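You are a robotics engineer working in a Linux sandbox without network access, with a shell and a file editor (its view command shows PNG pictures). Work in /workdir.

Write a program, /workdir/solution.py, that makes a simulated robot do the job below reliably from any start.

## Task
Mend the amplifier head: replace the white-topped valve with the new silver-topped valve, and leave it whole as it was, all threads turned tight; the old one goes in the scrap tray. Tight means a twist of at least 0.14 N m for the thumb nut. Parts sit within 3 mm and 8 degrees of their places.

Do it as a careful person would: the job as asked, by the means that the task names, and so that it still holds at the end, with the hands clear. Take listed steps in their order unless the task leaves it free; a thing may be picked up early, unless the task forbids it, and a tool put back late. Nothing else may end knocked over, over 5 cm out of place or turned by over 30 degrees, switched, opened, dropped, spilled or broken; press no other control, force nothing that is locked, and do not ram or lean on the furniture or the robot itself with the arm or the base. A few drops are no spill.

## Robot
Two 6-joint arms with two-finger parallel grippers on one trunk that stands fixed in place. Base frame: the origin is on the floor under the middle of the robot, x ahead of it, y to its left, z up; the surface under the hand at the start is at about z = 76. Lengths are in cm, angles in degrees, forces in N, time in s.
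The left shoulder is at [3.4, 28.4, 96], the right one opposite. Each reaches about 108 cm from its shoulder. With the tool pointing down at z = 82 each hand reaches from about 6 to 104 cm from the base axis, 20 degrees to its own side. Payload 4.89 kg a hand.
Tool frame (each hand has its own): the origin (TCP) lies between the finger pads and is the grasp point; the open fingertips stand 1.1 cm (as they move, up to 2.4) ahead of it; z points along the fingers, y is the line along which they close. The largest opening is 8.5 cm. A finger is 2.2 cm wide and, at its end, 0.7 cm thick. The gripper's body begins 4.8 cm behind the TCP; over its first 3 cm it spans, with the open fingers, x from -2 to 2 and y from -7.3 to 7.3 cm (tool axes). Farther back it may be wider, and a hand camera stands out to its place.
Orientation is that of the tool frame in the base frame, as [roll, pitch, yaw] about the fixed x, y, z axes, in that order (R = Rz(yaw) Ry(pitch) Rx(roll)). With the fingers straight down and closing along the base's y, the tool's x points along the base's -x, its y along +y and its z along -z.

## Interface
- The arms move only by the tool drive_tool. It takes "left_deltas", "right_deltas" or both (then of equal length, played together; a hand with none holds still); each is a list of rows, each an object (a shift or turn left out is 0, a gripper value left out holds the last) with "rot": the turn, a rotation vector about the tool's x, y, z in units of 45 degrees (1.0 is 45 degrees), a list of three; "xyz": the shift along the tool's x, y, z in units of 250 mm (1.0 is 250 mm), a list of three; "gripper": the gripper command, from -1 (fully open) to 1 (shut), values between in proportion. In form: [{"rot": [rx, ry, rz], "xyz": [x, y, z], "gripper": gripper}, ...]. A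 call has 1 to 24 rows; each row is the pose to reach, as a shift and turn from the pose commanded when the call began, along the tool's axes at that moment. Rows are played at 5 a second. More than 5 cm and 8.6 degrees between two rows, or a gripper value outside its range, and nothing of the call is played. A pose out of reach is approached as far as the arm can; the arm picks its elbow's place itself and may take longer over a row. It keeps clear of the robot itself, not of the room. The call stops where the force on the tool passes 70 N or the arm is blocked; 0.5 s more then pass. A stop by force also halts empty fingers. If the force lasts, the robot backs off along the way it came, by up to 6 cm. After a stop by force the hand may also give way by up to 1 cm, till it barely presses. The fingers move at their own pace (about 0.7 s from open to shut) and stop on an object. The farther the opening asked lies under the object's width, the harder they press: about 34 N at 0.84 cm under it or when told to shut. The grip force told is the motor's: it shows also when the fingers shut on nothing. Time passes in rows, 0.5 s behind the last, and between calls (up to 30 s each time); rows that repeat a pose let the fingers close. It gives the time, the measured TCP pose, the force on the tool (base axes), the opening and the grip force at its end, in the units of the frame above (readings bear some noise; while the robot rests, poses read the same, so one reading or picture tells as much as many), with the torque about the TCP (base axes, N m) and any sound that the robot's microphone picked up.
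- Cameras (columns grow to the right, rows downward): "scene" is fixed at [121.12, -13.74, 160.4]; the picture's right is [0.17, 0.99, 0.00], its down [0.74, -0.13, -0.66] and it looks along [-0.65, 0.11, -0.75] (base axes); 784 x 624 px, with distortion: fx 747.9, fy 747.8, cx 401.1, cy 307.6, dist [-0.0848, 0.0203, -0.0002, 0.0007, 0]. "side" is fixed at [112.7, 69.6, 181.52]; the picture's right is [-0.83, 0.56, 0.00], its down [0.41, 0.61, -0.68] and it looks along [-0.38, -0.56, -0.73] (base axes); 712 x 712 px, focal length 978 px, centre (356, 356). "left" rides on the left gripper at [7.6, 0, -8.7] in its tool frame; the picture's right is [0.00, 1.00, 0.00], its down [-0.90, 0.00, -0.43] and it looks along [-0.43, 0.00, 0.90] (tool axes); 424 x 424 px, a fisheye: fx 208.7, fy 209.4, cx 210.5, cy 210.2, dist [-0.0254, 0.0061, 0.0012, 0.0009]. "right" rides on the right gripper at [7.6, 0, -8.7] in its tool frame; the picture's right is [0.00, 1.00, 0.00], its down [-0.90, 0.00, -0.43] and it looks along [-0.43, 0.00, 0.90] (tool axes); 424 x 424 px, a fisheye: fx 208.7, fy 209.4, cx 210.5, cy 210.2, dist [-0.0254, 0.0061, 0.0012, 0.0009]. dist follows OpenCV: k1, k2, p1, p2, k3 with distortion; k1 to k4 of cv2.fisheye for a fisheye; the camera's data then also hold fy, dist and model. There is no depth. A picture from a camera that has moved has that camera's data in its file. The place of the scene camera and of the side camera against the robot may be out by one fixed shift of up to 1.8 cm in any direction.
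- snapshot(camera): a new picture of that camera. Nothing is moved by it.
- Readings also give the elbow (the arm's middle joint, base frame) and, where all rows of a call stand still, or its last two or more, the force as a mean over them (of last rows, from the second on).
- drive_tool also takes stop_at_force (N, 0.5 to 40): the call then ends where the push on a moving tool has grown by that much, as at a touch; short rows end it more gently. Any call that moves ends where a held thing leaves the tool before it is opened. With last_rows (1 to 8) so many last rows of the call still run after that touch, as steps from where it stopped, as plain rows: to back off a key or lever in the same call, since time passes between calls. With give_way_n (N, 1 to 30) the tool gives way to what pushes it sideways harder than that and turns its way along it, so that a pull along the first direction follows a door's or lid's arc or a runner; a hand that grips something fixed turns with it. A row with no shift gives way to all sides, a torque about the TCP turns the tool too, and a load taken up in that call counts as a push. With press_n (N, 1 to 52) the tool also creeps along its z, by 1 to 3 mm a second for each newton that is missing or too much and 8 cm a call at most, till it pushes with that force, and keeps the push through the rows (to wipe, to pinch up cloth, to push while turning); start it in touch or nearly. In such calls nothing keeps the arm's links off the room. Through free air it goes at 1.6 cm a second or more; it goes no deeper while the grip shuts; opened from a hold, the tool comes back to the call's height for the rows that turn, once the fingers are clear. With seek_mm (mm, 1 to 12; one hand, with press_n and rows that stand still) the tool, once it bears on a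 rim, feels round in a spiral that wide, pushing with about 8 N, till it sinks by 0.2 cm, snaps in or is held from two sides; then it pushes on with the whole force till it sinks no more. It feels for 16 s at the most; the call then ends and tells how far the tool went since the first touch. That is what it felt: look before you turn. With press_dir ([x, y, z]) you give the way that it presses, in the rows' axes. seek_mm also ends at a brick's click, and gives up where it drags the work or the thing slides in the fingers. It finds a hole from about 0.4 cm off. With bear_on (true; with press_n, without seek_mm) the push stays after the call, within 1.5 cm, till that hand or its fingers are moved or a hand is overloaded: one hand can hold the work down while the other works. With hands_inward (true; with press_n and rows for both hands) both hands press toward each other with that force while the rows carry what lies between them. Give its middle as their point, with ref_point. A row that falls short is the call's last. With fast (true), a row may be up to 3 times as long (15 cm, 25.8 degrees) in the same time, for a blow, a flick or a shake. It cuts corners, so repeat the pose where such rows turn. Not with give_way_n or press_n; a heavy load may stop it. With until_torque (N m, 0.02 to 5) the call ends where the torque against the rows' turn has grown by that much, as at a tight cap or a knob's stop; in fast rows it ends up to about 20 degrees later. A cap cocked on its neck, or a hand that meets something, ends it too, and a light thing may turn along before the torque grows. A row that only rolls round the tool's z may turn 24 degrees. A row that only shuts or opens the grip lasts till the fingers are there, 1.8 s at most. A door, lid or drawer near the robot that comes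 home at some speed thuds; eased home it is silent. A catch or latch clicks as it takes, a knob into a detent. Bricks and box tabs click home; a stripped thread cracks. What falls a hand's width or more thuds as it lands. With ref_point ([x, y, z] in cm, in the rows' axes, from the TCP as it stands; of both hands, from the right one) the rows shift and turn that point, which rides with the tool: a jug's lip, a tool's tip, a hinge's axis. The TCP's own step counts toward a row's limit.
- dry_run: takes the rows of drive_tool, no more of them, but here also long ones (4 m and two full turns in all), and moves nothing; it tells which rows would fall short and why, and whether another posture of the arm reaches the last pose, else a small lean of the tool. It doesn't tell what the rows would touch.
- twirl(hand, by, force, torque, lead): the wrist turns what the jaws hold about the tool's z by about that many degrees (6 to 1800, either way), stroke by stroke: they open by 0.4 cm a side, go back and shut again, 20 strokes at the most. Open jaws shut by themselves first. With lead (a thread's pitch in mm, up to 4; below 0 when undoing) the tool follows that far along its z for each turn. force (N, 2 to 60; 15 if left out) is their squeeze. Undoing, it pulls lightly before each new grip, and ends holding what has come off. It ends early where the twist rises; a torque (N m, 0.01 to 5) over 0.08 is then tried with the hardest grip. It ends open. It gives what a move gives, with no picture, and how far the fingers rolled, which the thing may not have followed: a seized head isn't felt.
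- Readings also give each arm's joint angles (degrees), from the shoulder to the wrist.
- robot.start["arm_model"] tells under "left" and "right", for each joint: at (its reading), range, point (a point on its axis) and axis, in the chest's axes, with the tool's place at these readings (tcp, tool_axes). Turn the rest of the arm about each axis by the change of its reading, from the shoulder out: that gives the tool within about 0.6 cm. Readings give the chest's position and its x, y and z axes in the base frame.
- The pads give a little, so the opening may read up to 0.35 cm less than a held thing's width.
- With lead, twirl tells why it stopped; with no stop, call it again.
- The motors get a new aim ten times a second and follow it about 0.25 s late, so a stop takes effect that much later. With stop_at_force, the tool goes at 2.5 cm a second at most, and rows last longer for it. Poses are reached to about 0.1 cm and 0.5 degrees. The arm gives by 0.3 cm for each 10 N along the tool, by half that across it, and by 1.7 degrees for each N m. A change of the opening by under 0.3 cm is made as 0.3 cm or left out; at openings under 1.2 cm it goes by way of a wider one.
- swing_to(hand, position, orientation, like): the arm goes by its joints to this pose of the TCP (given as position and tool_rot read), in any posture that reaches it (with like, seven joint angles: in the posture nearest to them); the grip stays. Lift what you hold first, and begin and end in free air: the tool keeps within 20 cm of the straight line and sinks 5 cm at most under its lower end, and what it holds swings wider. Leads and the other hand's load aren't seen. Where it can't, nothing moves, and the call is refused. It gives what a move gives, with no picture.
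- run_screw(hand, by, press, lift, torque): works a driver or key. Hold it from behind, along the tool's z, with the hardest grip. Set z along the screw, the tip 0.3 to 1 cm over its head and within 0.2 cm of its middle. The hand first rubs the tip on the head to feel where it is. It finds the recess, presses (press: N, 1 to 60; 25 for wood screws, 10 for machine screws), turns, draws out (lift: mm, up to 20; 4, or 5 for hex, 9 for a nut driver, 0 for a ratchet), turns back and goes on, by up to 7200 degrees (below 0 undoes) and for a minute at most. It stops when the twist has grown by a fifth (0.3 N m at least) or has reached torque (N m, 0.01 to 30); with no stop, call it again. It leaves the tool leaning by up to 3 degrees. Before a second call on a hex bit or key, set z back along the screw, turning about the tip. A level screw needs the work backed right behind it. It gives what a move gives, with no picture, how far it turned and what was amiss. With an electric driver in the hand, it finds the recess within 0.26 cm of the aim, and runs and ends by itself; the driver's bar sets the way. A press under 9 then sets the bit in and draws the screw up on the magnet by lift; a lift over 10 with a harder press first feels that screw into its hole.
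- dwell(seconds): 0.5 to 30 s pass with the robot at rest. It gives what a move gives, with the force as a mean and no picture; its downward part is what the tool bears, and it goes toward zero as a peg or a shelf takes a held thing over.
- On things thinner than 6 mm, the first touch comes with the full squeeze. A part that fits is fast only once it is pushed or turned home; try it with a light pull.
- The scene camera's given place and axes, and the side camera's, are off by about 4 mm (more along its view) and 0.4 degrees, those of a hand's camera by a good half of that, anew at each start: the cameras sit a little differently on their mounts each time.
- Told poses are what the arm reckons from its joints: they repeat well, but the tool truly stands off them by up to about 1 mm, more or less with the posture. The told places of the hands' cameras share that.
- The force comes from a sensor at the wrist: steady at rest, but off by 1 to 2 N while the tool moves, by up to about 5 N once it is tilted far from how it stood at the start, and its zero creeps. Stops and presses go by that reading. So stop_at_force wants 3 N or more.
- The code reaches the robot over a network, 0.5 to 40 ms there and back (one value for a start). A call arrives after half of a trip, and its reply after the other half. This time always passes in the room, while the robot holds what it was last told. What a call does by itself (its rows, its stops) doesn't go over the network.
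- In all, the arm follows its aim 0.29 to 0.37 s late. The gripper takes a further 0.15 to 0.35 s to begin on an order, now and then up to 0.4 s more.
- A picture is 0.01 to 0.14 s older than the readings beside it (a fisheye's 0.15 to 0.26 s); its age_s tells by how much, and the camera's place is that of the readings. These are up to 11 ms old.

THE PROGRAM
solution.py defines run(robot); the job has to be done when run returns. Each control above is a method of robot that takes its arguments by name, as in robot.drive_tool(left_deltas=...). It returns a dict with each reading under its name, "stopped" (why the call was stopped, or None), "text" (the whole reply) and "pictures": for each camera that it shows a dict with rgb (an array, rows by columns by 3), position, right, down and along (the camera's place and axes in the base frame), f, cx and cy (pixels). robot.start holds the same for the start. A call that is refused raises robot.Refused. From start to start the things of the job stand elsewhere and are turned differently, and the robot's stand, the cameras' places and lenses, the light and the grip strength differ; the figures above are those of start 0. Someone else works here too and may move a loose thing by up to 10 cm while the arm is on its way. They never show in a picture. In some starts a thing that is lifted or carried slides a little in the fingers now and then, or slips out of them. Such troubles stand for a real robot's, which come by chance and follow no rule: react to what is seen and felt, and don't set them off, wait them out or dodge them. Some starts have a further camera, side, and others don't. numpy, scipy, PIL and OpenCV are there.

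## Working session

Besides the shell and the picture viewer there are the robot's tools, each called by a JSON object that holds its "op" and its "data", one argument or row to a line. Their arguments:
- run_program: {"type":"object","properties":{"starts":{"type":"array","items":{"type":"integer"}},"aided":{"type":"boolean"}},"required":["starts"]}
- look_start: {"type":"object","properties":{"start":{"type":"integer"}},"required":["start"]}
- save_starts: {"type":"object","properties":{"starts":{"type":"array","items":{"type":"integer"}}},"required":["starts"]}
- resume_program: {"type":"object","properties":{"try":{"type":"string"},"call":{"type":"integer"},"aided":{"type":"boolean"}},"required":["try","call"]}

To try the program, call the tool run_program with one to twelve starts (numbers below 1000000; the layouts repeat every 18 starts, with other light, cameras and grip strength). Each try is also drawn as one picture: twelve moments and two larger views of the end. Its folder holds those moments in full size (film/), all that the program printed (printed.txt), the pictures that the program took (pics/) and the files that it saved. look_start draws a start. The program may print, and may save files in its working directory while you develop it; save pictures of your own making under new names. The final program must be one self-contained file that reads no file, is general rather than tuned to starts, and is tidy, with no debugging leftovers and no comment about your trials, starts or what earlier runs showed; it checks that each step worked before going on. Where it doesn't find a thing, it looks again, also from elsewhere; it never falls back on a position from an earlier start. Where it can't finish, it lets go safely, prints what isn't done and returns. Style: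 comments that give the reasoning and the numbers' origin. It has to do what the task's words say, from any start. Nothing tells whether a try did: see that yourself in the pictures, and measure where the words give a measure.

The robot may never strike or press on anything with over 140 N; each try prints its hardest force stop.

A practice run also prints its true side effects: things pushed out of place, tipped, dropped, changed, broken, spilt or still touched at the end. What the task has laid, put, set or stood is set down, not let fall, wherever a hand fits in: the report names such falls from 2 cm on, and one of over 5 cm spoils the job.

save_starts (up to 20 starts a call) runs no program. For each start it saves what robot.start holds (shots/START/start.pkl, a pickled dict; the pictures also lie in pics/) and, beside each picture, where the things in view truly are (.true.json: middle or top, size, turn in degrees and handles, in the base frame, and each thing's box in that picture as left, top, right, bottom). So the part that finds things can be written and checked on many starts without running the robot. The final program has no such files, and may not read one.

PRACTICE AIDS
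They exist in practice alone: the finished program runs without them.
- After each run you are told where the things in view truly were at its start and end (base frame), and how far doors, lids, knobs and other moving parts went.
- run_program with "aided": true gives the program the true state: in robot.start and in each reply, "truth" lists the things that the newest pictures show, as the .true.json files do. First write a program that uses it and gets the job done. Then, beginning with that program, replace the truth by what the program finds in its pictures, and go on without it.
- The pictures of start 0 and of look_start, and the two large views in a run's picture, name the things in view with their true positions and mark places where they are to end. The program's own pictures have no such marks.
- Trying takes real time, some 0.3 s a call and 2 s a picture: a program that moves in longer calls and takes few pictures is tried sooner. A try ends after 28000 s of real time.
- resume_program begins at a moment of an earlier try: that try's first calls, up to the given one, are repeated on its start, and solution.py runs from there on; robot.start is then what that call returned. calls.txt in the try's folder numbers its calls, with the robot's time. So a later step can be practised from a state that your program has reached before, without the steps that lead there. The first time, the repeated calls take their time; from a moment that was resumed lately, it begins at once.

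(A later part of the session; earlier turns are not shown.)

```bash
cd /workdir && sed -n 1,560p solution.py
```

```text
"""Swap the amplifier head's white-topped valve for the new silver-topped one.

Order of work: both thumb nuts off, cage off, old valve into the scrap tray, new valve stood
upright and pushed home, cage on, both nuts on and tight.

Only the hand cameras are used. They err together with the tool they ride on, and the error of
their mounts is worked out at the start by looking at the nuts from several sides. Heights and
seats are settled by touch. Units: cm, degrees, N, N m; base frame unless noted.
"""
import contextlib
import copy
import itertools
from dataclasses import dataclass, replace
from functools import cache, cached_property

import cv2
import numpy as np
from scipy import ndimage, optimize
from scipy.spatial.transform import Rotation

TABLE = 76.0              # the bench top, as the task gives it

# The parts' measures (heights in the base frame, with the parts in their places).
DECK_TOP = TABLE + 5.0
CAGE_LENGTH, CAGE_WIDTH, CAGE_HEIGHT = 13.4, 5.6, 8.0
CAGE_TOP = DECK_TOP + CAGE_HEIGHT
NUT_RADIUS, NUT_HEIGHT = 1.1, 1.1
NUT_TOP = CAGE_TOP + NUT_HEIGHT
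STUD_TOP = TABLE + 14.2
STUD_OFFSET = 5.4         # studs and sockets lie on the amp's long axis, so far from its middle
SOCKET_OFFSET = 2.2
VALVE_LENGTH, GLASS_RADIUS, BASE_RADIUS, PINS_RADIUS = 8.0, 1.4, 1.6, 0.95
VALVE_TOP = TABLE + 12.2
TRAY_LENGTH, TRAY_WIDTH, TRAY_FLOOR = 14.0, 11.0, TABLE + 0.4
THREAD_PITCH_MM = 1.0

UP = np.array([0.0, 0.0, 1.0])


class Trouble(Exception):
    """A step could not be done."""


class Again(Trouble):
    """A try has failed, and the thing has been put down for the next."""


class Lost(Again):
    """A thing is not in the fingers, or not where it was seen."""


# ------------------------------------------------------------------------------------ geometry

def turn(axis, degrees):
    return Rotation.from_euler(axis, degrees, degrees=True).as_matrix()


def heading(degrees):
    """The level unit vector with this bearing."""
    return np.array([np.cos(np.radians(degrees)), np.sin(np.radians(degrees)), 0.0])


def bearing(vector):
    return float(np.degrees(np.arctan2(vector[1], vector[0])))


def wrap(degrees, period=360.0):
    return (degrees + period / 2) % period - period / 2


def at_height(point, z):
    return np.array([point[0], point[1], z], float)


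def gap(a, b):
    """The level distance between two points."""
    return float(np.hypot(a[0] - b[0], a[1] - b[1]))


def lathe(*profile):
    """Points on a body of revolution about z, from (radius, height) pairs."""
    a = np.linspace(0, 2 * np.pi, 24, endpoint=False)
    return np.vstack([np.c_[r * np.cos(a), r * np.sin(a), np.full(a.size, h)] for r, h in profile])


def block(length, width, low, high, x=0.0, y=0.0):
    """Points on the top and the bottom of a box that stands over (x, y)."""
    return np.array([[x + along * length / 2, y + across * width / 2, z]
                     for along in np.linspace(-1, 1, 7) for across in (-1, 0, 1) for z in (low, high)])


def foot_of(points):
    """The point under the middle of a body, level with its lowest."""
    return at_height((points.min(axis=0) + points.max(axis=0)) / 2, points[:, 2].min())


@dataclass(frozen=True, eq=False)
class Shape:
    """A body at rest, as a union of convex parts. Its origin is on its foot."""
    parts: list
    period: float = 180   # it looks the same after this turn about the vertical; 0 if round
    face: list = None     # the parts that show its colour, if not all do
    holes: tuple = ()     # round holes in its top, which place it finely: middle and radius
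    grips: tuple = ()     # where the pads take it, closing along y: x, z and its width there
    heads: tuple = ()     # if it is not upright: the bearings that a quarter turn may bring to the top

    def tipped(self, axis, degrees, **changes):
        """The same body, come to rest on another side."""
        rotation = turn(axis, degrees)
        foot = foot_of(np.vstack(self.parts) @ rotation.T)
        parts, face = ([part @ rotation.T - foot for part in group] for group in (self.parts, self.face or self.parts))
        return Shape(parts, **{'face': face, **changes})


@dataclass(frozen=True)
class Thing:
    shape: Shape
    place: np.ndarray
    yaw: float = 0.0
    score: float = 0.0    # how well its outline fitted the picture, at most 1
    seated: bool = False  # in its place on the amp, where nobody moves it

    def point(self, local):
        return self.place + np.asarray(local) @ turn('z', self.yaw).T

    def parts(self):
        return [self.point(part) for part in self.shape.parts]

    def face(self):
        return [self.point(part) for part in self.shape.face or self.shape.parts]

    @cached_property
    def points(self):
        return np.vstack(self.parts())

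    @cached_property
    def top(self):
        return self.points[:, 2].max()

    def distance(self, points):
        """How far points are from the boxes round this thing's parts."""
        local = (points - self.place) @ turn('z', self.yaw)
        return np.min([np.linalg.norm(local - local.clip(part.min(axis=0), part.max(axis=0)), axis=-1)
                       for part in self.shape.parts], axis=0)


@dataclass(frozen=True)
class Pose:
    """A pose of the tool. At yaw 0 and lean 0 it points down with its camera toward the robot.

    A lean tips it about the line along which the fingers close, the wrist going toward the yaw's
    heading. The yaw is not wrapped, so that it also tells which way round the wrist is wound.
    """
    place: np.ndarray
    yaw: float = 0.0
    lean: float = 0.0

    @property
    def axes(self):
        return turn('z', self.yaw) @ np.diag([-1.0, 1.0, -1.0]) @ turn('y', self.lean)

    def shifted(self, shift):
        return replace(self, place=self.place + shift)

    def at(self, z):
        return replace(self, place=at_height(self.place, z))

    def back(self, distance):
        """Drawn back along the fingers."""
        return self.shifted(-distance * self.axes[:, 2])

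    def toward(self, other, share):
        return Pose(*(a + (b - a) * share for a, b in
                      ((self.place, other.place), (self.yaw, other.yaw), (self.lean, other.lean))))


# --------------------------------------------------------------------------------------- shapes

# Seen from above, the glass mirrors the bench and only the dome shows the valve's own colour.
STANDING_VALVE = Shape([lathe((PINS_RADIUS, 0.0), (PINS_RADIUS, 1.0)), lathe((BASE_RADIUS, 1.0), (BASE_RADIUS, 2.9)),
                        lathe((GLASS_RADIUS, 2.9), (GLASS_RADIUS, 7.0), (1.15, 7.6), (0.6, VALVE_LENGTH))],
                       0, [lathe((1.35, 7.2), (1.0, 7.8), (0.6, VALVE_LENGTH))], grips=[(0.0, 5.6, 2 * GLASS_RADIUS)])
LYING_VALVE = STANDING_VALVE.tipped('y', 90, period=360, face=None, heads=[0], grips=[
    *((x, 1.55, 2 * GLASS_RADIUS) for x in (1.2, 0.3, 2.2)), (-1.9, 1.55, 2 * BASE_RADIUS)])

# A nut's sides mirror the bench, too. Its grips let the fingertips end 0.2 cm over its foot; the one
# off its middle is for when it lies by a wall.
NUT = Shape([lathe((0.0, 0.0), (NUT_RADIUS, 0.0), (NUT_RADIUS, NUT_HEIGHT))], 0, [lathe((NUT_RADIUS, NUT_HEIGHT))],
            holes=[((0.0, 0.0, NUT_HEIGHT), 0.27)], grips=[(x, 0.9, 2 * NUT_RADIUS) for x in (0.0, 0.5)])
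# It is turned over by way of its rim, in the corner of slanted pads so that these clear the bench.
NUT_UPSIDE_DOWN = replace(NUT, heads=range(0, 360, 45), grips=[NUT.grips[0], (0.15, 1.4, 2 * NUT_RADIUS)])
NUT_ON_RIM = NUT.tipped('y', 90, face=None, heads=[0], grips=[(x, 1.4, 2 * NUT_RADIUS) for x in (0.0, 0.7)])

# Of the cage there show the lid, the frame round its open bottom and the bars between them.
CAGE_FRAME = [block(CAGE_LENGTH, CAGE_WIDTH, CAGE_HEIGHT - 1.4, CAGE_HEIGHT),
              *(block(CAGE_LENGTH, 0.3, 0.0, 0.55, y=y) for y in (-2.65, 2.65)),
              *(block(0.3, CAGE_WIDTH, 0.0, 0.55, x=x) for x in (-6.55, 6.55)),
              *(block(0.3, 0.3, 0.0, CAGE_HEIGHT, x, y) for x in (-6.55, 6.55) for y in (-2.65, 2.65)),
              *(block(0.1, 0.1, 0.0, CAGE_HEIGHT, x, y) for x in (-6.55, 6.55) for y in (-0.85, 0.85)),
              *(block(0.1, 0.1, 0.0, CAGE_HEIGHT, x, y)
                for x in (-4.3, -3.25, -1.1, 0, 1.1, 3.25, 4.3) for y in (-2.65, 2.65))]
CAGE = Shape([block(CAGE_LENGTH, CAGE_WIDTH, 0.0, CAGE_HEIGHT)], 180, CAGE_FRAME, grips=[(0.0, 6.3, CAGE_WIDTH)],
             holes=[((x, 0.0, CAGE_HEIGHT), 0.42) for x in (-STUD_OFFSET, STUD_OFFSET)])
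# It is too long to be gripped endwise, so from its side or its back it is righted by way of its end.
CAGE_ON_END = CAGE.tipped('y', 90, period=360, heads=[0], grips=[(2.8, 10.0, CAGE_WIDTH)])
CAGE_ON_SIDE = CAGE.tipped('x', 90, period=360, heads=[0, 180], grips=[(x, 4.8, CAGE_HEIGHT) for x in (0.0, 2.5, -2.5)])
CAGE_ON_BACK = CAGE.tipped('x', 180, heads=[0, 180], grips=[(x, 7.0, CAGE_WIDTH) for x in (0.0, 2.5, -2.5)])

HOLDER = Shape([block(7.0, 7.0, 0.0, 2.0)], 90, grips=[(0.0, 1.2, 7.0)])
TRAY = Shape([wall for one in (-1, 1) for wall in (block(TRAY_LENGTH, 0.3, 0.0, 2.8, y=one * (TRAY_WIDTH - 0.3) / 2),
                                                   block(0.3, TRAY_WIDTH, 0.0, 2.8, x=one * (TRAY_LENGTH - 0.3) / 2))],
             180, [block(TRAY_LENGTH, TRAY_WIDTH, 0.0, 2.8)])

# The amp's fixed parts, about the middle between its studs: x to the robot's left, y toward the robot.
CHASSIS = Shape([block(26.0, 11.0, 0.0, DECK_TOP - TABLE), block(12.0, 1.4, 1.5, 3.5, 4.0, 6.2)])   # with its knobs
TRANSFORMERS = {'right': Shape([block(4.3, 6.0, 0.0, 4.15)]), 'left': Shape([block(4.3, 6.0, 0.0, 5.15)])}
STUD = Shape([block(0.6, 0.6, 0.0, STUD_TOP - DECK_TOP)])

# -------------------------------------------------------------------------------------- vision

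class View:
    """A picture of a hand camera, with the camera's pose and lens."""

    def __init__(self, picture):
        self.picture = picture
        self.position = np.array(picture['position'], float)
        self.axes = np.array([picture['right'], picture['down'], picture['along']], float).T
        smooth = cv2.GaussianBlur(picture['rgb'].astype(np.float32), (0, 0), 0.6)     # takes out the grain
        # Exposure differs from picture to picture: scale it so that the bench's wood has a chroma of 100.
        hue, chroma, _ = tints(smooth[::4, ::4].copy())
        wood = chroma[(np.abs(hue - 25) < 10) & (chroma > 40)]
        self.rgb = smooth * 100 / (np.percentile(wood, 70) if wood.size > 100 else 100)

    def mounted(self, error):
        """This view with its told pose corrected: a shift and a turn (degrees) in the camera's axes."""
        view = copy.copy(self)
        view.position = self.position + self.axes @ error[:3]
        view.axes = self.axes @ Rotation.from_rotvec(error[3:], degrees=True).as_matrix()
        return view

    def angles(self, points):
        """Fisheye picture coordinates of points, in focal lengths from the centre."""
        x, y, z = np.moveaxis((np.asarray(points, float) - self.position) @ self.axes, -1, 0)
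        r = np.hypot(x, y) + 1e-9
        theta = np.arctan2(r, z)
        scale = theta * np.polyval([*self.picture['dist'][::-1], 1.0], theta ** 2) / r
        return x * scale, y * scale

    def sees(self, points):
        """Whether points lie in the picture and clear of the open gripper that fills its foot."""
        a, b = self.angles(points)
        between_fingers = (np.abs(a) < 0.27) & (b < 0.55)
        return (np.maximum(np.abs(a), np.abs(b)) < 0.99) & (np.hypot(a, b) < 1.08) & ((b < 0.13) | between_fingers)

    def colours(self, points):
        """The colours at a two-dimensional array of points."""
        a, b = self.angles(points)
        p = self.picture
        return cv2.remap(self.rgb, (p['cx'] + p['f'] * a).astype(np.float32),
                         (p['cy'] + p['fy'] * b).astype(np.float32), cv2.INTER_CUBIC).clip(0, None)

    def slope(self, points):
        """How far points lie to the side for each cm that they lie below the camera."""
        rays = points - self.position
        return np.hypot(rays[..., 0], rays[..., 1]) / -rays[..., 2]

    def cast(self, points, z):
        """Where the sight lines through points meet the level plane at z."""
        rays = points - self.position
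        return self.position + rays * ((z - self.position[2]) / np.minimum(rays[..., 2:], -1e-3))


class Patch:
    """A square of a level plane, cut into cells: rows run along x, columns along y."""

    def __init__(self, centre, half, cell):
        self.centre, self.cell, self.n = np.asarray(centre, float), cell, int(np.ceil(half / cell))
        steps = np.arange(-self.n, self.n + 1) * cell
        x, y = np.meshgrid(steps, steps, indexing='ij')
        self.points = self.centre + np.dstack([x, y, np.zeros_like(x)])

    def point(self, row, column):
        return self.centre + np.array([row - self.n, column - self.n, 0.0]) * self.cell

    def index(self, points):
        """The rows and the columns of the cells under points."""
        return tuple(np.round((points - self.centre)[:, :2] / self.cell + self.n).astype(int).clip(0, 2 * self.n).T)

    def cover(self, parts, view=None):
        """The cells that convex parts hide from a view, or without one that they stand over."""
        size = 2 * self.n + 1
        mask = np.zeros((3 * size, 3 * size), np.uint8)                # drawn finer, for true edges
        for part in parts:
            flat = part if view is None else view.cast(part, self.centre[2])
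            cells = np.clip((flat - self.centre)[:, 1::-1] / self.cell + self.n, -2000, 2000)
            cv2.fillConvexPoly(mask, cv2.convexHull(np.round(3 * cells + 1).astype(np.int32)), 255)
        return cv2.resize(mask, (size, size), interpolation=cv2.INTER_AREA).astype(np.float32) / 255


def ramp(value, no, yes):
    """-1 at no, 1 at yes and in proportion between."""
    return np.clip(2 * (value - no) / (yes - no) - 1, -1, 1)


def tints(rgb):
    """Hue (degrees, -180 to 180), chroma (largest less smallest channel) and value (the largest)."""
    hue, _, value = np.moveaxis(cv2.cvtColor(rgb, cv2.COLOR_RGB2HSV), -1, 0)
    return wrap(hue), np.ptp(rgb, axis=-1), value


# Each colour test gives -1 (no) to 1 (yes). Its limits lie between these typical colours:
#            bench   deck   tray   holder  brass   floor, cork   cage, valve   white top
#   hue        25      3     52      45    32-45       30
#   chroma   70-120   90    150      80    40-150     30-55      under 20      under 45
#   value     130    120    210     210    60-220      70         30-100       160-220

def is_red(rgb):
    hue, chroma, _ = tints(rgb)
    return np.minimum(ramp(np.abs(hue), 16, 9), ramp(chroma, 20, 40))


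def is_yellow(rgb):
    hue, chroma, _ = tints(rgb)
    return np.minimum(ramp(np.abs(hue - 55), 21, 14), ramp(chroma, 45, 70))


def is_pale(rgb):
    hue, chroma, value = tints(rgb)
    return np.minimum.reduce([ramp(np.abs(hue - 55), 25, 19), ramp(chroma / (value + 1), 0.72, 0.6),
                              ramp(value, 90, 130)])


def is_grey(rgb):
    _, chroma, value = tints(rgb)
    return np.minimum(ramp(chroma, 60, 20), np.maximum(ramp(value, 170, 130), ramp(chroma, 30, 15)))


def is_white(rgb):
    _, chroma, value = tints(rgb)
    return np.minimum(ramp(value - chroma, 70, 120), ramp(chroma / (value + 1), 0.38, 0.28))


def is_grey_or_white(rgb):
    return np.maximum(is_grey(rgb), is_white(rgb))


def is_brass(rgb):
    """Dull brass is only a little yellower than wood, whose hue is 18 + value / 17, give or take 2."""
    hue, chroma, value = tints(rgb)
    return np.minimum.reduce([ramp(hue - 18 - value / 17, 2, 6), ramp(hue, 73, 65),
                              ramp(chroma / (value + 15), 0.3, 0.5)])


def is_bench(rgb):
    """Cork is 4 degrees or more yellower than the wood round it, and greyer."""
    hue, chroma, value = tints(rgb)
    tint, wood = hue - value / 17, (np.abs(hue - 25) < 10) & (chroma > 62)
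    return np.minimum.reduce([ramp(np.abs(tint - np.median(tint[wood])), 5.5, 2.5), ramp(chroma, 56, 70),
                              ramp(chroma / (value + 1), 0.45, 0.55)])


def in_sight(view, patch, hidden):
    """1 over a patch, but 0 where the gripper or one of the known things is in the way."""
    parts = [part for thing in hidden for part in thing.parts()]
    return view.sees(patch.points) * (1 - patch.cover(parts, view))


def evidence(view, patch, colour, hidden=()):
    """A colour test over a patch; 0 where there is no telling."""
    return (colour(view.colours(patch.points)) * in_sight(view, patch, hidden)).astype(np.float32)


def vertex(before, peak, after):
    """Where the parabola through three even samples peaks, in steps from the middle one."""
    return float(np.clip((before - after) / (2 * min(before - 2 * peak + after, -1e-9)), -0.5, 0.5))


def outline_scores(view, guess, colour, slack, turns, cell, hidden):
    """For each turn and shift of a thing: how well its outline has the colour just inside and none just
    outside (at most 1), and what share of the outline is in sight."""
    centre = at_height(guess.place, guess.face()[0][:, 2].mean())
    outline = view.cast(np.vstack(guess.face()), centre[2]) - centre
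    stencil = Patch(centre, np.hypot(outline[:, 0], outline[:, 1]).max() + 9 * cell, cell)
    patch = Patch(centre, (stencil.n + slack - 0.5) * cell, cell)
    shown = in_sight(view, patch, hidden).astype(np.float32)
    picture = colour(view.colours(patch.points)).astype(np.float32) * shown
    scores = []
    for change in turns:
        mask = stencil.cover(replace(guess, yaw=guess.yaw + change).face(), view)
        rim = cv2.GaussianBlur(mask, (0, 0), 0.8) - cv2.GaussianBlur(mask, (0, 0), 3.5)
        rim /= np.abs(rim).sum()
        scores.append([cv2.matchTemplate(a, b, cv2.TM_CCORR) for a, b in ((picture, rim), (shown, np.abs(rim)))])
    return np.swapaxes(scores, 0, 1)


def match_outline(views, guess, colour, reach, turns, cell, hidden):
    """Slide and turn a thing till its outline suits all the views best."""
    slack = int(np.ceil(reach / cell))
    scores, shown = np.mean([outline_scores(view, guess, colour, slack, turns, cell, hidden) for view in views], axis=0)
    best = np.unravel_index(scores.argmax(), scores.shape)
    fine = np.array(best, float)
    for axis, i in enumerate(best):
        if 0 < i < scores.shape[axis] - 1:
            fine[axis] += vertex(*(scores[best[:axis] + (i + k,) + best[axis + 1:]] for k in (-1, 0, 1)))
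    shift = np.array([fine[1] - slack, fine[2] - slack, 0.0]) * cell
    change = np.interp(fine[0], np.arange(len(turns)), turns)
    # A thing that is partly hidden is judged by the rest, if that is most of it.
    return Thing(guess.shape, guess.place + shift, guess.yaw + change, float(scores[best] / max(shown[best], 0.7)))


def fit(views, guess, colour, hidden, reach):
    """The thing that lies within reach of a guess, turned any way: first roughly, then finely."""
    period = guess.shape.period
    rough = match_outline(views, guess, colour, reach, np.arange(0, max(period, 1), 7.5), 0.2, hidden)
    fine = match_outline(views, rough, colour, 0.6, np.arange(-8, 9, 2) if period else [0], 0.08, hidden)
    if fine.shape.holes:                                 # the one most nearly under the camera
        middle, radius = min(((fine.point(local), radius) for local, radius in fine.shape.holes),
                             key=lambda hole: gap(hole[0], views[0].position))
        fine = replace(fine, place=fine.place + fit_disc(views[0], middle, radius, 0.4)[0] - middle)
    return replace(fine, score=rough.score)              # the rough score depends less on the sharpness


def search(view, shape, colour, hidden, around, most, half=24.0):
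    """Fits of a shape at the spots round a place on its floor that show most of its colour, the best first."""
    face = shape.face or shape.parts
    width, length = sorted(np.ptp(np.vstack(face), axis=0)[:2])
    patch = Patch(around + UP * face[0][:, 2].mean(), half, 0.3)
    share = cv2.GaussianBlur(evidence(view, patch, colour, hidden).clip(0, 1), (0, 0), width / 3 / patch.cell)
    # Taking off a wider blur keeps spots of the thing's size and drops large areas such as the floor.
    spots = share - cv2.GaussianBlur(share, (0, 0), length / 2 / patch.cell)
    peaks = np.argwhere((spots == ndimage.maximum_filter(spots, int(length / patch.cell))) & (spots > 0.05))
    peaks = sorted(peaks, key=lambda peak: -spots[tuple(peak)])[:most]
    guesses = [Thing(shape, at_height(patch.point(*peak), around[2])) for peak in peaks]
    fits = [fit([view], guess, colour, hidden, length / 2.5) for guess in guesses]
    return sorted(fits, key=lambda thing: -thing.score)


def find_deck(view):
    """The middle of the largest red area at the height of the amp's deck, or None."""
    patch = Patch([65.0, 0.0, DECK_TOP], 45, 0.5)        # all that the hands can reach
    red = evidence(view, patch, is_red) > 0
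    labels, count = ndimage.label(ndimage.binary_closing(red, iterations=3))
    if not count:
        return None
    largest = labels == 1 + np.bincount(labels.ravel())[1:].argmax()
    if largest.sum() * patch.cell ** 2 < 40:             # a seventh of the deck; more than any red tool
        return None
    return patch.point(*cv2.minAreaRect(np.argwhere(largest).astype(np.float32))[0])


def fit_disc(view, guess, radius, reach):
    """The middle of a level disc near guess, and the colour step that shows all round its edge."""
    a = np.linspace(0, 2 * np.pi, 48, endpoint=False)
    spokes = np.c_[np.cos(a), np.sin(a), np.zeros(a.size)]
    centre = np.asarray(guess, float)
    for half, cell in ((reach, 0.08), (0.1, 0.015)):
        centres = Patch(centre, half, cell).points.reshape(-1, 1, 3)
        inner, outer = (view.colours(centres + spokes * (radius + d)) for d in (-0.07, 0.07))
        # The root keeps a few strong edges from outweighing a weak but whole circle.
        steps = np.sqrt(np.linalg.norm(inner - outer, axis=-1) / (inner + outer + 10).sum(axis=-1))
        best = steps.mean(axis=1).argmax()
        centre = centres[best, 0]
    return centre, float(np.percentile(steps[best], 30) ** 2)


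def find_nut_pair(view, around):
    """The tops of the two nuts on the cage, known by their distance apart; None if not seen."""
    nuts = [nut for nut in search(view, NUT, is_brass, (), at_height(around, CAGE_TOP), 10, 14.0) if nut.score > 0.7]
    pairs = [(a, b) for a, b in itertools.combinations(nuts, 2) if abs(gap(a.place, b.place) - 2 * STUD_OFFSET) < 0.7]
    if not pairs:
        return None
    best = max(pairs, key=lambda pair: pair[0].score + pair[1].score)
    return sorted((at_height(nut.place, NUT_TOP) for nut in best), key=lambda top: top[1])


def solve_mount(views, nuts):
    """The camera's mount error and the nuts' places that make the views of the nuts agree.

    A turn of the wrist takes the camera's error round with it while the nuts stay, and that tells
    the two apart. None if the nuts are seen too seldom or the views do not come to agree.
    """
    sightings = []
    for view in views:
        for i, nut in enumerate(nuts):
            if view.sees(nut + lathe((NUT_RADIUS + 0.5, 0.0))).all():
                centre, step = fit_disc(view, nut, NUT_RADIUS, 0.9)
                if step > 0.03:
                    sightings.append((view, i, np.array(view.angles(centre))))

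    def misses(x):
        tops = x[6:].reshape(2, 3)
        return np.array([(view.mounted(x[:6]).angles(tops[i]) - seen) * np.linalg.norm(tops[i] - view.position)
                         for view, i, seen in sightings])

    def residuals(x):
        tops = x[6:].reshape(2, 3)
        # Each by its likely size: a sighting 0.02 cm (far-off ones count for less); the mount and
        # the told heights as the task gives them.
        scaled = misses(x).ravel() / 0.02
        return np.r_[scaled / (1 + (scaled / 3) ** 2) ** 0.25, x[:6] / [0.25, 0.25, 0.45, 0.25, 0.25, 0.25],
                     (tops[:, 2].mean() - NUT_TOP) / 0.1, (tops[0, 2] - tops[1, 2]) / 0.03,
                     (gap(*tops) - 2 * STUD_OFFSET) / 0.02]

    if len(sightings) < 5 or len({i for _, i, _ in sightings}) < 2:
        return None
    x = optimize.least_squares(residuals, np.r_[np.zeros(6), np.ravel(nuts)]).x
    return (x[:6], x[6:].reshape(2, 3)) if np.median(np.linalg.norm(misses(x), axis=1)) < 0.08 else None


def top_end_first(views, valve):
    """A lying valve with its yaw toward its top, or with no score if it is some other dark rod.

    The glass is 1.5 to 2.5 times as light as the black base; a tool's handle is even within a quarter.
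    """
    def lightness(yaw, start, end):
        along, across = np.meshgrid(np.linspace(start, end, 6), np.linspace(-0.8, 0.8, 9))
        skin = along[..., None] * heading(yaw) + across[..., None] * heading(yaw + 90)
        return np.median([view.colours(valve.place + UP * (BASE_RADIUS + 1.0) + skin).min(axis=-1) for view in views])

    step, yaw = max((lightness(yaw, 0.0, 1.9) / (lightness(yaw, -2.1, -1.4) + 1), yaw)
                    for yaw in (valve.yaw, valve.yaw + 180))
    return replace(valve, yaw=yaw, score=valve.score if step > 1.3 else 0.0)


WHITE = 80.0              # a white dome reaches 160 or more, a silvered one under 40


def whiteness(view, valve):
    """The brightness that most of a valve's dome reaches; a silvered one is dark but for its glints."""
    spot = [3.0, 0.0, BASE_RADIUS + 1.1] if valve.shape is LYING_VALVE else [0.0, 0.0, VALVE_LENGTH - 0.5]
    dome = view.colours(Patch(valve.point(spot), 0.5, 0.1).points)
    return float(np.percentile(dome.min(axis=-1), 30))


def filled_area(view, tray):
    """How much of a tray's floor (cm2) is covered by something that is not yellow."""
    patch = Patch(at_height(tray.place, TRAY_FLOOR + BASE_RADIUS), 9.0, 0.2)
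    inside = patch.cover([tray.point(block(TRAY_LENGTH - 2.0, TRAY_WIDTH - 2.0, 0.0, 0.0))])
    return float((inside * (evidence(view, patch, is_yellow) < 0)).sum() * patch.cell ** 2)

# ---------------------------------------------------------------------------------------- hands

WIDE_OPEN = 8.5
TRAVEL_HEIGHT = STUD_TOP + 5.0        # the fingertips, 2.4 cm under the TCP, clear the highest thing
PAD = 0.7                             # a thing is gripped this far up from the fingertips


def fingertip(opening):
    """How far the fingertips stand ahead of the TCP; they swing forward as they close."""
    return float(np.interp(opening, [2.2, 3.2, 6.0, WIDE_OPEN], [2.35, 2.29, 1.84, 1.05]))


@cache
def gripper_balls(opening):
    """The gripper as balls in the tool frame: rows of x, y, z and radius."""
    balls = [(7.6, 0, -8.7, 2.5), (4, 0, -9.5, 2.5)]                             # camera and bracket
    balls += [(0, 0, z, 4.5) for z in (-10, -14, -18)]                           # body and flange
    for side in (-1, 1):
        inner = opening / 2
        balls += [(x, side * (inner + 0.35), fingertip(opening) - 0.35 - back, 0.35)
```

```bash
cd /workdir && sed -n 561,1100p solution.py
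```

```text
                  for x in (-0.75, 0, 0.75) for back in (0, 0.7, 1.4)]           # fingertips
        balls += [(0, side * (inner + 0.7), fingertip(opening) - 3.3, 1.1),      # fingers and their links
                  (0, side * (inner + 1.3), fingertip(opening) - 5.0, 1.6),
                  (0, side * 5.3, -6.8, 2.0), (0, side * 2.0, -6.8, 2.0)]
    return np.array(balls, float)


def clearance(centres, radii, things):
    """The least distance from a set of balls to any of the things; leading axes are kept."""
    least = np.full(centres.shape[:-2], np.inf)
    for thing in things:
        least = np.minimum(least, (thing.distance(centres) - radii).min(axis=-1))
    return least


class Hand:
    """One arm with its gripper and camera."""

    # From robot.start['arm_model']: upper arm plus forearm less a little, as a straight elbow
    # follows badly; the wrist's three links; the last joint's range less a little.
    STRETCH, WRIST_ASIDE, WRIST_LINK, WRIST_TO_TCP, ROLL_RANGE = 80.7, 13.4, 10.0, 24.2, 165.0
    CROSSING = 20.0       # how far past the robot's middle it may work: 25 cm short of the resting hand

    def __init__(self, robot, name):
        self.robot, self.name = robot, name
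        self.side = 1 if name == 'left' else -1
        self.base = np.add(robot.start['chest position'], robot.start['arm_model'][name]['point'][0])
        self.rest = Pose(np.array([48.0, 45.0 * self.side, TABLE + 34]))        # out of the other's way
        self.mount = np.zeros(6)      # its camera's error
        self.studs = None             # the right and the left nut's top, as this arm reckons them
        self.held_width = None
        self.heard = ''               # all sounds so far
        self.read(robot.start)
        self.resume()

    @property
    def stud(self):
        """Where the stud on this hand's side comes out of the cage."""
        return at_height(self.studs[int(self.side > 0)], CAGE_TOP)

    # ---- what the arm can do

    def wrist(self, pose):
        """For a pose: the bearing of the arm, the wrist's two joints, and the last joint's angle."""
        axes = pose.axes
        second = pose.place - self.WRIST_TO_TCP * axes[:, 2]
        aside = np.arcsin(min(1.0, self.WRIST_ASIDE / gap(second, self.base)))
        arm = bearing(second - self.base) + self.side * np.degrees(aside)
        link = np.cross(axes[:, 2], heading(arm + 90))
        link /= np.linalg.norm(link)
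        roll = pose.yaw - arm
        roll += wrap(bearing(-link @ axes) - roll)
        return arm, second - self.WRIST_LINK * link, second, roll

    def overreach(self, pose):
        arm, first, _, _ = self.wrist(pose)
        return np.hypot((first - self.base) @ heading(arm), first[2] - self.base[2]) - self.STRETCH

    def reaches(self, pose, spare=0.0):
        _, first, second, roll = self.wrist(pose)
        return (self.overreach(pose) < -spare and abs(roll) < self.ROLL_RANGE - 5 * spare
                and max(-self.side * pose.place[1], -self.side * second[1]) < self.CROSSING - spare
                and first[2] > TABLE + 10)           # the joint's housing stays off the bench

    def unwound(self, pose):
        """The same pose, with the yaw that lies within the wrist's range."""
        arm = self.wrist(pose)[0]
        return replace(pose, yaw=arm + wrap(pose.yaw - arm))

    def drawn_in(self, pose):
        """The pose, brought nearer to the shoulder if it is out of reach."""
        while self.overreach(pose) > 0:
            pose = pose.shifted(0.5 * heading(bearing(self.base - pose.place)))
        return pose

    def balls(self, pose, opening):
        """Centres and radii of balls that fill gripper and wrist at a pose."""
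        balls = gripper_balls(opening)
        _, first, second, _ = self.wrist(pose)
        return np.vstack([first, second, pose.place + balls[:, :3] @ pose.axes.T]), np.r_[7.0, 7.0, balls[:, 3]]

    # ---- readings

    def read(self, reply):
        self.reply = reply
        self.place = np.array(reply[f'{self.name}_position'], float)
        self.axes = Rotation.from_euler('xyz', reply[f'{self.name}_tool_rot'], degrees=True).as_matrix()
        self.width = reply[f'{self.name}_width']
        self.heard += f' {reply.get("heard") or ""}'
        return reply

    def resume(self):
        """Go on from where the tool is. Rows count from the last aim, which a stop leaves about here."""
        self.aim = self.place, self.axes
        joints = self.reply[f'{self.name}_joint angles']
        wound = self.side * (joints[-1] - joints[0])         # the two arms mirror each other
        yaw = wound + wrap(bearing(self.axes[:, 1]) - 90 - wound)
        lean = np.degrees(np.arctan2(-self.axes[:, 2] @ heading(yaw), -self.axes[2, 2]))
        self.pose = Pose(self.place, yaw, lean)

    def look(self):
        self.play([self.pose] * 2)                   # the picture is up to 0.26 s old: be at rest
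        picture = self.robot.snapshot(camera=self.name)['pictures'][self.name]
        return View(picture).mounted(self.mount)

    # ---- moves

    def rows(self, poses, opening=None):
        place, axes = self.aim
        grip = {} if opening is None else {'gripper': 1 - 2 * opening / WIDE_OPEN}
        rows, rot = [], np.zeros(3)
        for pose in poses:
            # Past half a turn the shortest rotation vector flips over: take the one that carries on.
            short = Rotation.from_matrix(axes.T @ pose.axes).as_rotvec(degrees=True)
            long = short * (1 - 360 / max(np.linalg.norm(short), 1e-9))
            rot = long if np.linalg.norm(long - rot) < np.linalg.norm(short - rot) else short
            rows.append({'xyz': ((pose.place - place) @ axes / 25).tolist(), 'rot': (rot / 45).tolist(), **grip})
        return {f'{self.name}_deltas': rows}

    def can_carry(self, start, way):
        """Whether the arm can get to a pose and follow a way from there. The robot also knows its own body."""
        def some(poses, count):                      # 24 rows in all
            return [poses[k] for k in np.linspace(0, len(poses) - 1, count).round().astype(int)]

        rows = self.rows(some(self.way_to(start), 9) + some(way, 15))
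        try:
            return 'fall short' not in self.robot.dry_run(**rows)['text']
        except self.robot.Refused:                   # more than two full turns in all
            return False

    def play(self, poses, opening=None, **options):
        """One call of drive_tool. Returns why it was stopped, or None."""
        reply = self.read(self.robot.drive_tool(**self.rows(poses, opening), **options))
        fell_short = 'out of reach' in reply['text']
        if reply['stopped'] or fell_short or 'press_n' in options or np.linalg.norm(self.place - poses[-1].place) > 0.4:
            self.resume()
        else:
            self.pose, self.aim = poses[-1], (poses[-1].place, poses[-1].axes)
        if self.held_width and (self.width < self.held_width - 0.7 or 'left the tool' in (reply['stopped'] or '')):
            raise Lost('it has slipped out of the fingers')
        if fell_short:
            raise Trouble(f'the {self.name} hand does not reach far enough')
        return reply['stopped']

    def line(self, start, goal, step, roll_step=7.0):
        """Evenly spaced poses; a row may go 5 cm and 8.6 degrees."""
        swing = np.hypot((goal.yaw - start.yaw) / roll_step, (goal.lean - start.lean) / 7.0)
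        count = int(np.ceil(max(np.linalg.norm(goal.place - start.place) / step, swing, 1)))
        return [start.toward(goal, k / count) for k in range(1, count + 1)]

    def follow(self, poses, opening=None, **options):
        for k in range(0, len(poses), 24):
            stopped = self.play(poses[k:k + 24], opening, **options)
            if stopped:
                return stopped
        return None

    def glide(self, poses, opening=None):
        """A move through free air."""
        stopped = self.follow(poses, opening)
        if stopped:
            raise Trouble(f'the {self.name} hand was stopped: {stopped}')

    def move(self, goal, opening=None, step=2.0):
        self.glide(self.line(self.pose, goal, step), opening)

    def raised(self, pose, height):
        return self.drawn_in(pose.at(max(pose.place[2], height)))

    def way_to(self, goal, height=TRAVEL_HEIGHT):
        """The poses across at a safe height and down to a goal."""
        straight = self.line(self.raised(self.pose, height), self.raised(goal, height), 3.5)
        across = [self.drawn_in(pose) for pose in straight]
        return across + self.line(across[-1], goal, 3.0)

    def travel(self, goal, opening=WIDE_OPEN, height=TRAVEL_HEIGHT):
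        """Take the empty hand to a goal. It rises before the fingers move."""
        if height > self.pose.place[2] + 0.3:
            self.move(self.raised(self.pose, height), step=4.0)
        self.glide(self.way_to(goal, height), opening)

    def feel(self, goal, force=4.0, step=0.2):
        """A slow straight move that ends at a touch. Returns whether there was one."""
        return self.follow(self.line(self.pose, goal, step), stop_at_force=force) is not None

    def true_up(self):
        """Let the next rows count from the measured pose, to make up for the millimetre that the joints lag."""
        self.aim = self.place, self.axes

    def press(self, force, poses=None, **options):
        """Push straight down with a force, standing still or through poses."""
        return self.play(poses or [self.pose] * 4, press_n=force, press_dir=(-UP @ self.aim[1]).tolist(), **options)

    def open(self, opening):
        self.held_width = None
        self.play([self.pose] * 2, opening)

    def grasp(self, width):
        """Shut the fingers on a thing that is about so wide."""
        self.play([self.pose] * 2, 0.0)
        if abs(self.width - width) > 0.5:
            raise Lost(f'the fingers closed to {self.width} cm, not on the thing')
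        self.held_width = self.width

    def release(self, opening):
        """Let go and draw back along the fingers, slowly at first so as not to upset the thing."""
        self.open(opening)
        self.move(self.pose.back(2), step=0.5)
        self.move(self.drawn_in(self.pose.back(3)))

    def let_go(self):
        """End a grip that has failed. What is still between the fingers is first lowered till it rests."""
        if self.held_width:
            opening, self.held_width = min(self.held_width + 1.6, WIDE_OPEN), None
            self.play([self.pose] * 4)               # time for the fingers to shut on nothing
            if self.width > 0.5:
                self.held_width = self.width
                with contextlib.suppress(Lost):
                    self.feel(self.pose.at(TABLE + 1.0), step=0.5)
            self.release(opening)

    def twirl(self, by, **options):
        """Turn a nut along its thread. Returns why that ended (or '') and how far the fingers rolled."""
        self.held_width = None
        lead = THREAD_PITCH_MM if by > 0 else -THREAD_PITCH_MM
        reply = self.read(self.robot.twirl(hand=self.name, by=by, lead=lead, **options))
        self.resume()
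        return reply['stopped'] or '', abs(reply.get('fingers rolled', 0.0))


@dataclass(frozen=True, eq=False)
class Hold:
    """A way for a hand to grip a named thing where it lies."""
    hand: Hand
    name: str
    thing: Thing
    pose: Pose
    width: float
    sag: float = 0.0      # how far the thing may since have sunk in the fingers, by a touch that came early

    @property
    def opening(self):
        return min(self.width + 1.6, WIDE_OPEN)

    def carried(self, points, pose):
        """Where points of the thing come to when the hand takes it to a pose."""
        return pose.place + (points - self.pose.place) @ self.pose.axes @ pose.axes.T

    def load(self, pose):
        return self.carried(self.thing.points, pose)

    def at(self, pose):
        """The same hold, taken to a pose with the same lean."""
        thing = Thing(self.thing.shape, self.carried(self.thing.place, pose), self.thing.yaw + pose.yaw - self.pose.yaw)
        return replace(self, thing=thing, pose=pose)

    def onto(self, spot, turned=0.0, tipped=0.0):
        """The pose that rests the thing on a spot, turned about the vertical and tipped about the pads' line."""
        pose = Pose(spot, self.pose.yaw + turned, self.pose.lean + tipped)
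        return self.hand.unwound(pose.shifted(spot - foot_of(self.load(pose))))


# ---------------------------------------------------------------------------- what is on the bench

@dataclass(frozen=True)
class Sign:
    """How a shape is known in a picture."""
    colour: object
    least: float          # the score to reach: two thirds of a true fit's


# For each loose thing, the ways of resting that can be told apart.
SILVERED = {LYING_VALVE: Sign(is_grey, 0.45), STANDING_VALVE: Sign(is_grey, 0.55)}
BRASS = {NUT: Sign(is_brass, 0.6), NUT_ON_RIM: Sign(is_brass, 0.6)}
SIGNS = {'new valve': SILVERED, 'kept valve': SILVERED, 'right nut': BRASS, 'left nut': BRASS,
         'old valve': {LYING_VALVE: Sign(is_grey_or_white, 0.45), STANDING_VALVE: Sign(is_white, 0.55)},
         'cage': {CAGE: Sign(is_grey, 0.5), CAGE_ON_SIDE: Sign(is_grey, 0.28),
                  CAGE_ON_END: Sign(is_grey, 0.35), CAGE_ON_BACK: Sign(is_grey, 0.35)},
         'tray': {TRAY: Sign(is_yellow, 0.5)},
         'holder': {HOLDER: Sign(is_pale, 0.5)}}
LOOKS_LIKE = {NUT_UPSIDE_DOWN: NUT}
BOXES = 'tray', 'holder'                  # low, and coloured like nothing else
SHELVES = 'chassis', 'right transformer', 'left transformer', 'cage'      # a thing may come to lie on these


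class Scene:
    """The things on the bench, and the looking that finds them."""

    def __init__(self, robot):
        self.hands = self.right, self.left = Hand(robot, 'right'), Hand(robot, 'left')
        self.things = {}          # by name, all whose place is known
        self.last_seen = {}       # how the others last were, which tells where to look first
        self.bench = Patch([65.0, 0.0, TABLE], 60, 0.5)
        self.bare = None          # the bench's cells that are free of clutter
        self.beyond_edge = []     # the floor, which is as dull as the grey things
        self.at_first = [], []    # the views from before anything was moved, and what was in their way

    @property
    def amp(self):
        return self.things['chassis']

    def others(self, name, above=TABLE):
        """All but the named thing that stand higher than a level."""
        return [thing for other, thing in self.things.items() if other != name and thing.top > above + 0.15]

    def screens(self, name, floor):
        """The things that may hide the named one or be taken for it."""
        things = [thing for thing in self.others(name, floor + 0.5) if thing.shape not in (TRAY, HOLDER)]
        return things + self.beyond_edge

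    def floor_under(self, place):
        shelves = [self.things[name] for name in SHELVES if name in self.things]
        return max([TABLE] + [shelf.top for shelf in shelves if shelf.distance(at_height(place, shelf.top)) < 0.3])

    def room(self, name):
        """For each cell of the bench, how far it is from everything but the named thing."""
        taken = self.bench.cover([part for thing in self.others(name) for part in thing.parts()]) > 0
        return ndimage.distance_transform_edt(self.bare & ~taken) * self.bench.cell

    def nearer_hand(self, place):
        return min(self.hands, key=lambda hand: gap(hand.base, place))

    def use(self, hand):
        """Get the other hand out of this one's way."""
        for other in self.hands:
            if other is not hand and gap(other.pose.place, other.rest.place) > 1:
                other.travel(other.rest)
        return hand

    def look_at(self, place, yaw=0.0, height=TABLE + 26, hand=None):
        """A view from over a place. It also keeps the places of tray and holder up to date."""
        hand = self.use(hand or self.nearer_hand(place))
        pose = Pose(at_height(place + 1.5 * heading(yaw), height))
        arm = hand.wrist(pose)[0]
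        hand.travel(hand.drawn_in(replace(pose, yaw=arm + np.clip(wrap(yaw - arm), -150, 150))))
        view = hand.look()
        for name in BOXES if self.things else ():
            box, known = next(iter(self.spot(name, view, TABLE, most=2)), None), self.things.get(name)
            if box and view.sees(box.points).all():
                # A view from the side places it less well; that counts only if it shows a move.
                if not known or box.score > known.score - 0.05 or gap(box.place, known.place) > 2:
                    self.things[name] = box
        return view

    def spot(self, name, view, floor, most=6, strictness=1.0):
        """What in a view may be the named thing, resting at a height; for each shape the likeliest first."""
        hidden = self.screens(name, floor)
        return [guess for shape, sign in SIGNS[name].items()
                for guess in search(view, shape, sign.colour, hidden, at_height(view.position, floor), most)
                if guess.score > strictness * sign.least]

    def away_from_amp(self, place):
        """The yaw that puts the camera on the side of a place where the amp hides least."""
        x, y, _ = (place - self.amp.place) @ turn('z', self.amp.yaw)
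        return self.amp.yaw + bearing([np.clip(x, -13, 13) - x, -y])

    # ---- at the start

    def survey(self):
        """Find the amp by its red deck and its nuts, learn each camera's error and map the bench."""
        nuts, views = self.find_nuts(), []
        for hand in self.hands:
            views += self.calibrate(hand, nuts)
            nuts = hand.studs
        seats = [self.cage_seat(hand) for hand in self.hands]
        seat = replace(seats[0], place=(seats[0].place + seats[1].place) / 2, yaw=(seats[0].yaw + seats[1].yaw) / 2)
        self.things = {'chassis': Thing(CHASSIS, at_height(seat.place, TABLE), seat.yaw), 'cage': seat}
        for hand in self.hands:
            self.things[f'{hand.name} transformer'] = Thing(
                TRANSFORMERS[hand.name], seat.point([hand.side * 10.15, -1.3, 0]), seat.yaw)
            self.things[f'{hand.name} stud'] = Thing(STUD, at_height(hand.stud, DECK_TOP), seat.yaw)
            self.things[f'{hand.name} nut'] = Thing(NUT, hand.stud)
        for hand in self.hands[::-1]:
            for x, y, yaw in ((8, -12, -150), (26, 0, 0)):
                views.append(self.look_at(self.amp.point([x * hand.side, y, 0]), yaw * hand.side, hand=hand))
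        self.map_bench(views)
        self.at_first = views, self.screens(None, TABLE)
        # The search for these begins beside the amp, at the places that were just looked over.
        self.last_seen = {'new valve': Thing(LYING_VALVE, self.amp.point([26, 0, 0])),
                          'tray': Thing(TRAY, self.amp.point([-26, 0, 0]))}

    def map_bench(self, views):
        """Each view votes on the cells that it sees steeply, the more so the steeper."""
        votes = 0.0
        for view in views:
            weight = (1.2 - view.slope(self.bench.points)).clip(0)
            votes += evidence(view, self.bench, is_bench, self.things.values()) * weight
        self.bare = ndimage.binary_closing(votes > 0)
        edge = np.percentile((self.bench.points[self.bare] - self.amp.place) @ heading(self.amp.yaw + 90), 99) + 0.7
        self.beyond_edge = [replace(self.amp, shape=Shape([block(140.0, 50.0, 0.0, 0.0, y=edge + 25.0)]))]

    def find_nuts(self):
        for place in ((70, -8), (70, 20), (55, -30)):
            deck = find_deck(self.look_at(at_height(place, TABLE), height=TABLE + 32))
            for yaw, height in () if deck is None else ((0, 8), (-70, 6), (70, 6), (0, 12)):
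                if nuts := find_nut_pair(self.look_at(deck, yaw, NUT_TOP + height, self.right), deck):
                    return nuts
        raise Trouble('the amplifier is not to be found')

    def calibrate(self, hand, nuts):
        """Look at the nuts from just over the hand's own, as the arm's error changes with its posture."""
        over = Pose(nuts[self.hands.index(hand)] + UP * 3.4)
        views = [self.look_at(np.mean(nuts, axis=0), height=NUT_TOP + 8, hand=hand)]
        for turns in ((-135, -45, 45, 135), (90, 0, -90)):
            for turned in turns:
                hand.travel(hand.drawn_in(replace(over, yaw=hand.wrist(over)[0] + turned)), height=over.place[2])
                views.append(hand.look())
            if solved := solve_mount(views, nuts):
                hand.mount, hand.studs = solved
                return [view.mounted(hand.mount) for view in views]
        raise Trouble('the thumb nuts are not seen well enough')

    @staticmethod
    def cage_seat(hand):
        right, left = hand.studs
        return Thing(CAGE, at_height((right + left) / 2, DECK_TOP), bearing(left - right), seated=True)

    # ---- loose things

    def find(self, name):
        """Look for a loose thing where it last was, then all round the amp.

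        At last a poorer fit will do where it was, as it may be leaning on something.
        """
        last = self.things.pop(name, None) or self.last_seen[name]
        ring = [self.amp.point([x, y, 0]) for x, y in ((0, 11), (0, -9), (20, 8), (-20, 8), (20, -12), (-20, -12),
                                                      (38, 0), (-36, 0), (0, -24))]
        places = [last.place] + sorted(ring, key=lambda place: gap(place, last.place))
        for place, strictness in [(place, 1.0) for place in places] + [(last.place, 0.7)]:
            view = self.look_at(place, self.away_from_amp(place))
            floors = {TABLE} | {self.things[shelf].top for shelf in SHELVES if shelf in self.things}
            guesses = [guess for floor in floors for guess in self.spot(name, view, floor, strictness=strictness)
                       if abs(self.floor_under(guess.place) - floor) < 0.1
                       and (strictness == 1 or gap(guess.place, place) < 10)]
            guesses.sort(key=lambda guess: guess.score / SIGNS[name][guess.shape].least - gap(guess.place, place) / 40)
            while guesses:
                guess = guesses.pop()
                if thing := self.confirm(name, guess, strictness):
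                    # Of the yaws that look alike, the one nearest to the last is the likeliest.
                    turned = wrap(thing.yaw - last.yaw, thing.shape.period or 360)
                    self.things[name] = replace(thing, yaw=last.yaw + turned)
                    return self.things[name]
                guesses = [other for other in guesses if gap(other.place, guess.place) > 3]
        raise Trouble(f'the {name} is not to be found')

    def confirm(self, name, guess, strictness):
        """Look from two sides: only the right shape at the right height fits both views in one place."""
        signs, yaw = SIGNS[name], self.away_from_amp(guess.place)
        views = [self.look_at(guess.place, yaw + turned, max(TRAVEL_HEIGHT, guess.top + 11)) for turned in (-45, 45)]
        fits = [self.sight(name, views, Thing(shape, guess.place)) for shape in signs]
        fits = [thing for thing in fits if thing.score > strictness * signs[thing.shape].least]
        return max(fits, key=lambda thing: thing.score, default=None)

    def sight(self, name, views, guess):
        """The named thing as the views show it near a guess; with no score if it only looks like it."""
        thing = fit(views, guess, SIGNS[name][guess.shape].colour, self.screens(name, guess.place[2]), 6.0)
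        if thing.shape is LYING_VALVE:
            thing = top_end_first(views, thing)
        if STANDING_VALVE in SIGNS[name]:
            if (np.mean([whiteness(view, thing) for view in views]) > WHITE) != (name == 'old valve'):
                return replace(thing, score=0.0)
        if thing.shape in BRASS and thing.place[2] < TABLE + 0.5 and self.is_false_nut(thing):
            return replace(thing, score=0.0)
        return thing

    def is_false_nut(self, nut):
        """Whether a nut on the bench is the holder's hole, or some brassy odd that lay there all along.

        Such a one fitted at least three quarters as well in the first views; bare wood about half at most.
        """
        if 'holder' in self.things and self.things['holder'].distance(nut.place + UP) == 0:
            return True
        views, hidden = self.at_first
        views = sorted((view for view in views if view.sees(nut.points).all()), key=lambda view: view.slope(nut.place))
        return any(fit([view], Thing(shape, nut.place), is_brass, hidden, 1.5).score > 0.7 * nut.score
                   for view in views[:3] for shape in BRASS)


# ------------------------------------------------------------------ taking things from here to there

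LEANS = 0, 8, -8, 16, -16, 24, -24        # upright if it can be; a lean adds to the reach
CLUTTER = 3.0                             # the height of the tools and odds on the bench
SLANT = 45.0                              # half of the quarter turn that rights a thing


class Handling(Scene):
    """A goal is a function that gives, for a hold, the poses that would put its thing where it is wanted."""

    def __init__(self, robot):
        super().__init__(robot)
        self.misses = 0           # grips that have failed in a row

    # ---- planning

    def leeway(self, hold, pose, spare=0.3):
        """How clear of other things the open hand comes to a pose, up to 1 cm; -1 if it can't work there."""
        hand = hold.hand
        if not (hand.reaches(pose, spare) and hand.reaches(pose.back(2), spare)):
            return -1.0
        floor = hold.load(pose)[:, 2].min()
        centres, radii = hand.balls(pose, hold.opening)
        if (centres[:, 2] - radii).min() < floor + 0.1 or not hand.reaches(self.lifted(hold, pose), spare):
            return -1.0
        approach = np.arange(0, 7, 2)[:, None, None] * pose.axes[:, 2]
        return min(1.0, clearance(centres - approach, radii, self.others(hold.name, floor)).min())

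    def off_clutter(self, hold, pose, room):
        """Whether the open hand, on its way in to a pose, keeps over or beside all that is on the bench."""
        centres, radii = hold.hand.balls(pose, hold.opening)
        centres, radii = np.vstack([centres - back * pose.axes[:, 2] for back in (0, 1.5, 3)]), np.tile(radii, 3)
        return ((centres[:, 2] - radii > TABLE + CLUTTER) | (room[self.bench.index(centres)] > radii)).all()

    def lifted(self, hold, pose):
        """The pose at the least height to which hand and load can come down and still be clear."""
        centres, radii = hold.hand.balls(pose, hold.width)
        load = hold.load(pose)
        slide = hold.sag + min(1.5, np.ptp(load, axis=0).max() / 5)      # how far it may sink in the fingers
        load = np.vstack([load, load - UP * slide])
        centres, radii = np.vstack([centres, load]), np.r_[radii, np.zeros(len(load))]
        # From over the highest thing down to just over the clutter.
        rises = np.arange(STUD_TOP + 1.0, TABLE + CLUTTER + 0.5, -0.5) - (centres[:, 2] - radii).min()
        if hold.thing.shape is LYING_VALVE:          # it may also swing about the pads till it hangs
            pads = pose.back(PAD - fingertip(hold.width)).place
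            hanging = pads - UP * (np.linalg.norm(hold.load(pose) - pads, axis=1).max() - BASE_RADIUS)
            centres, radii = np.vstack([centres, hanging]), np.r_[radii, BASE_RADIUS]
        clear = clearance(centres + rises[:, None, None] * UP, radii, self.others(hold.name)) > 0.9
        return pose.shifted(UP * rises[max(np.cumprod(clear).sum() - 1, 0)])

    def route(self, hold, start, goal, spare=0.0):
        """The poses from over start to over goal, straight or round the amp, whichever keeps the load lower."""
        hand, across = hold.hand, heading(self.amp.yaw + 90)
        best, least = None, np.inf
        for aside, toll in ((None, 0.0), (-8.5, 2.0), (8.5, 2.5)):
            corners = [pose.shifted(across * (aside - (foot_of(hold.load(pose)) - self.amp.place) @ across))
                       for pose in (start, goal) if aside is not None]
            stops = [start, *corners, goal]
            way = [start] + [pose for a, b in zip(stops, stops[1:]) for pose in hand.line(a, b, 1.5)]
            # Rise a step early and sink a step late, as the arm cuts corners; then smooth it to ramps.
            heights = ndimage.maximum_filter1d([self.lifted(hold, pose).place[2] for pose in way], 3)
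            heights = (heights - 1.5 * np.abs(np.subtract.outer(range(len(way)), range(len(way))))).max(axis=1)
```

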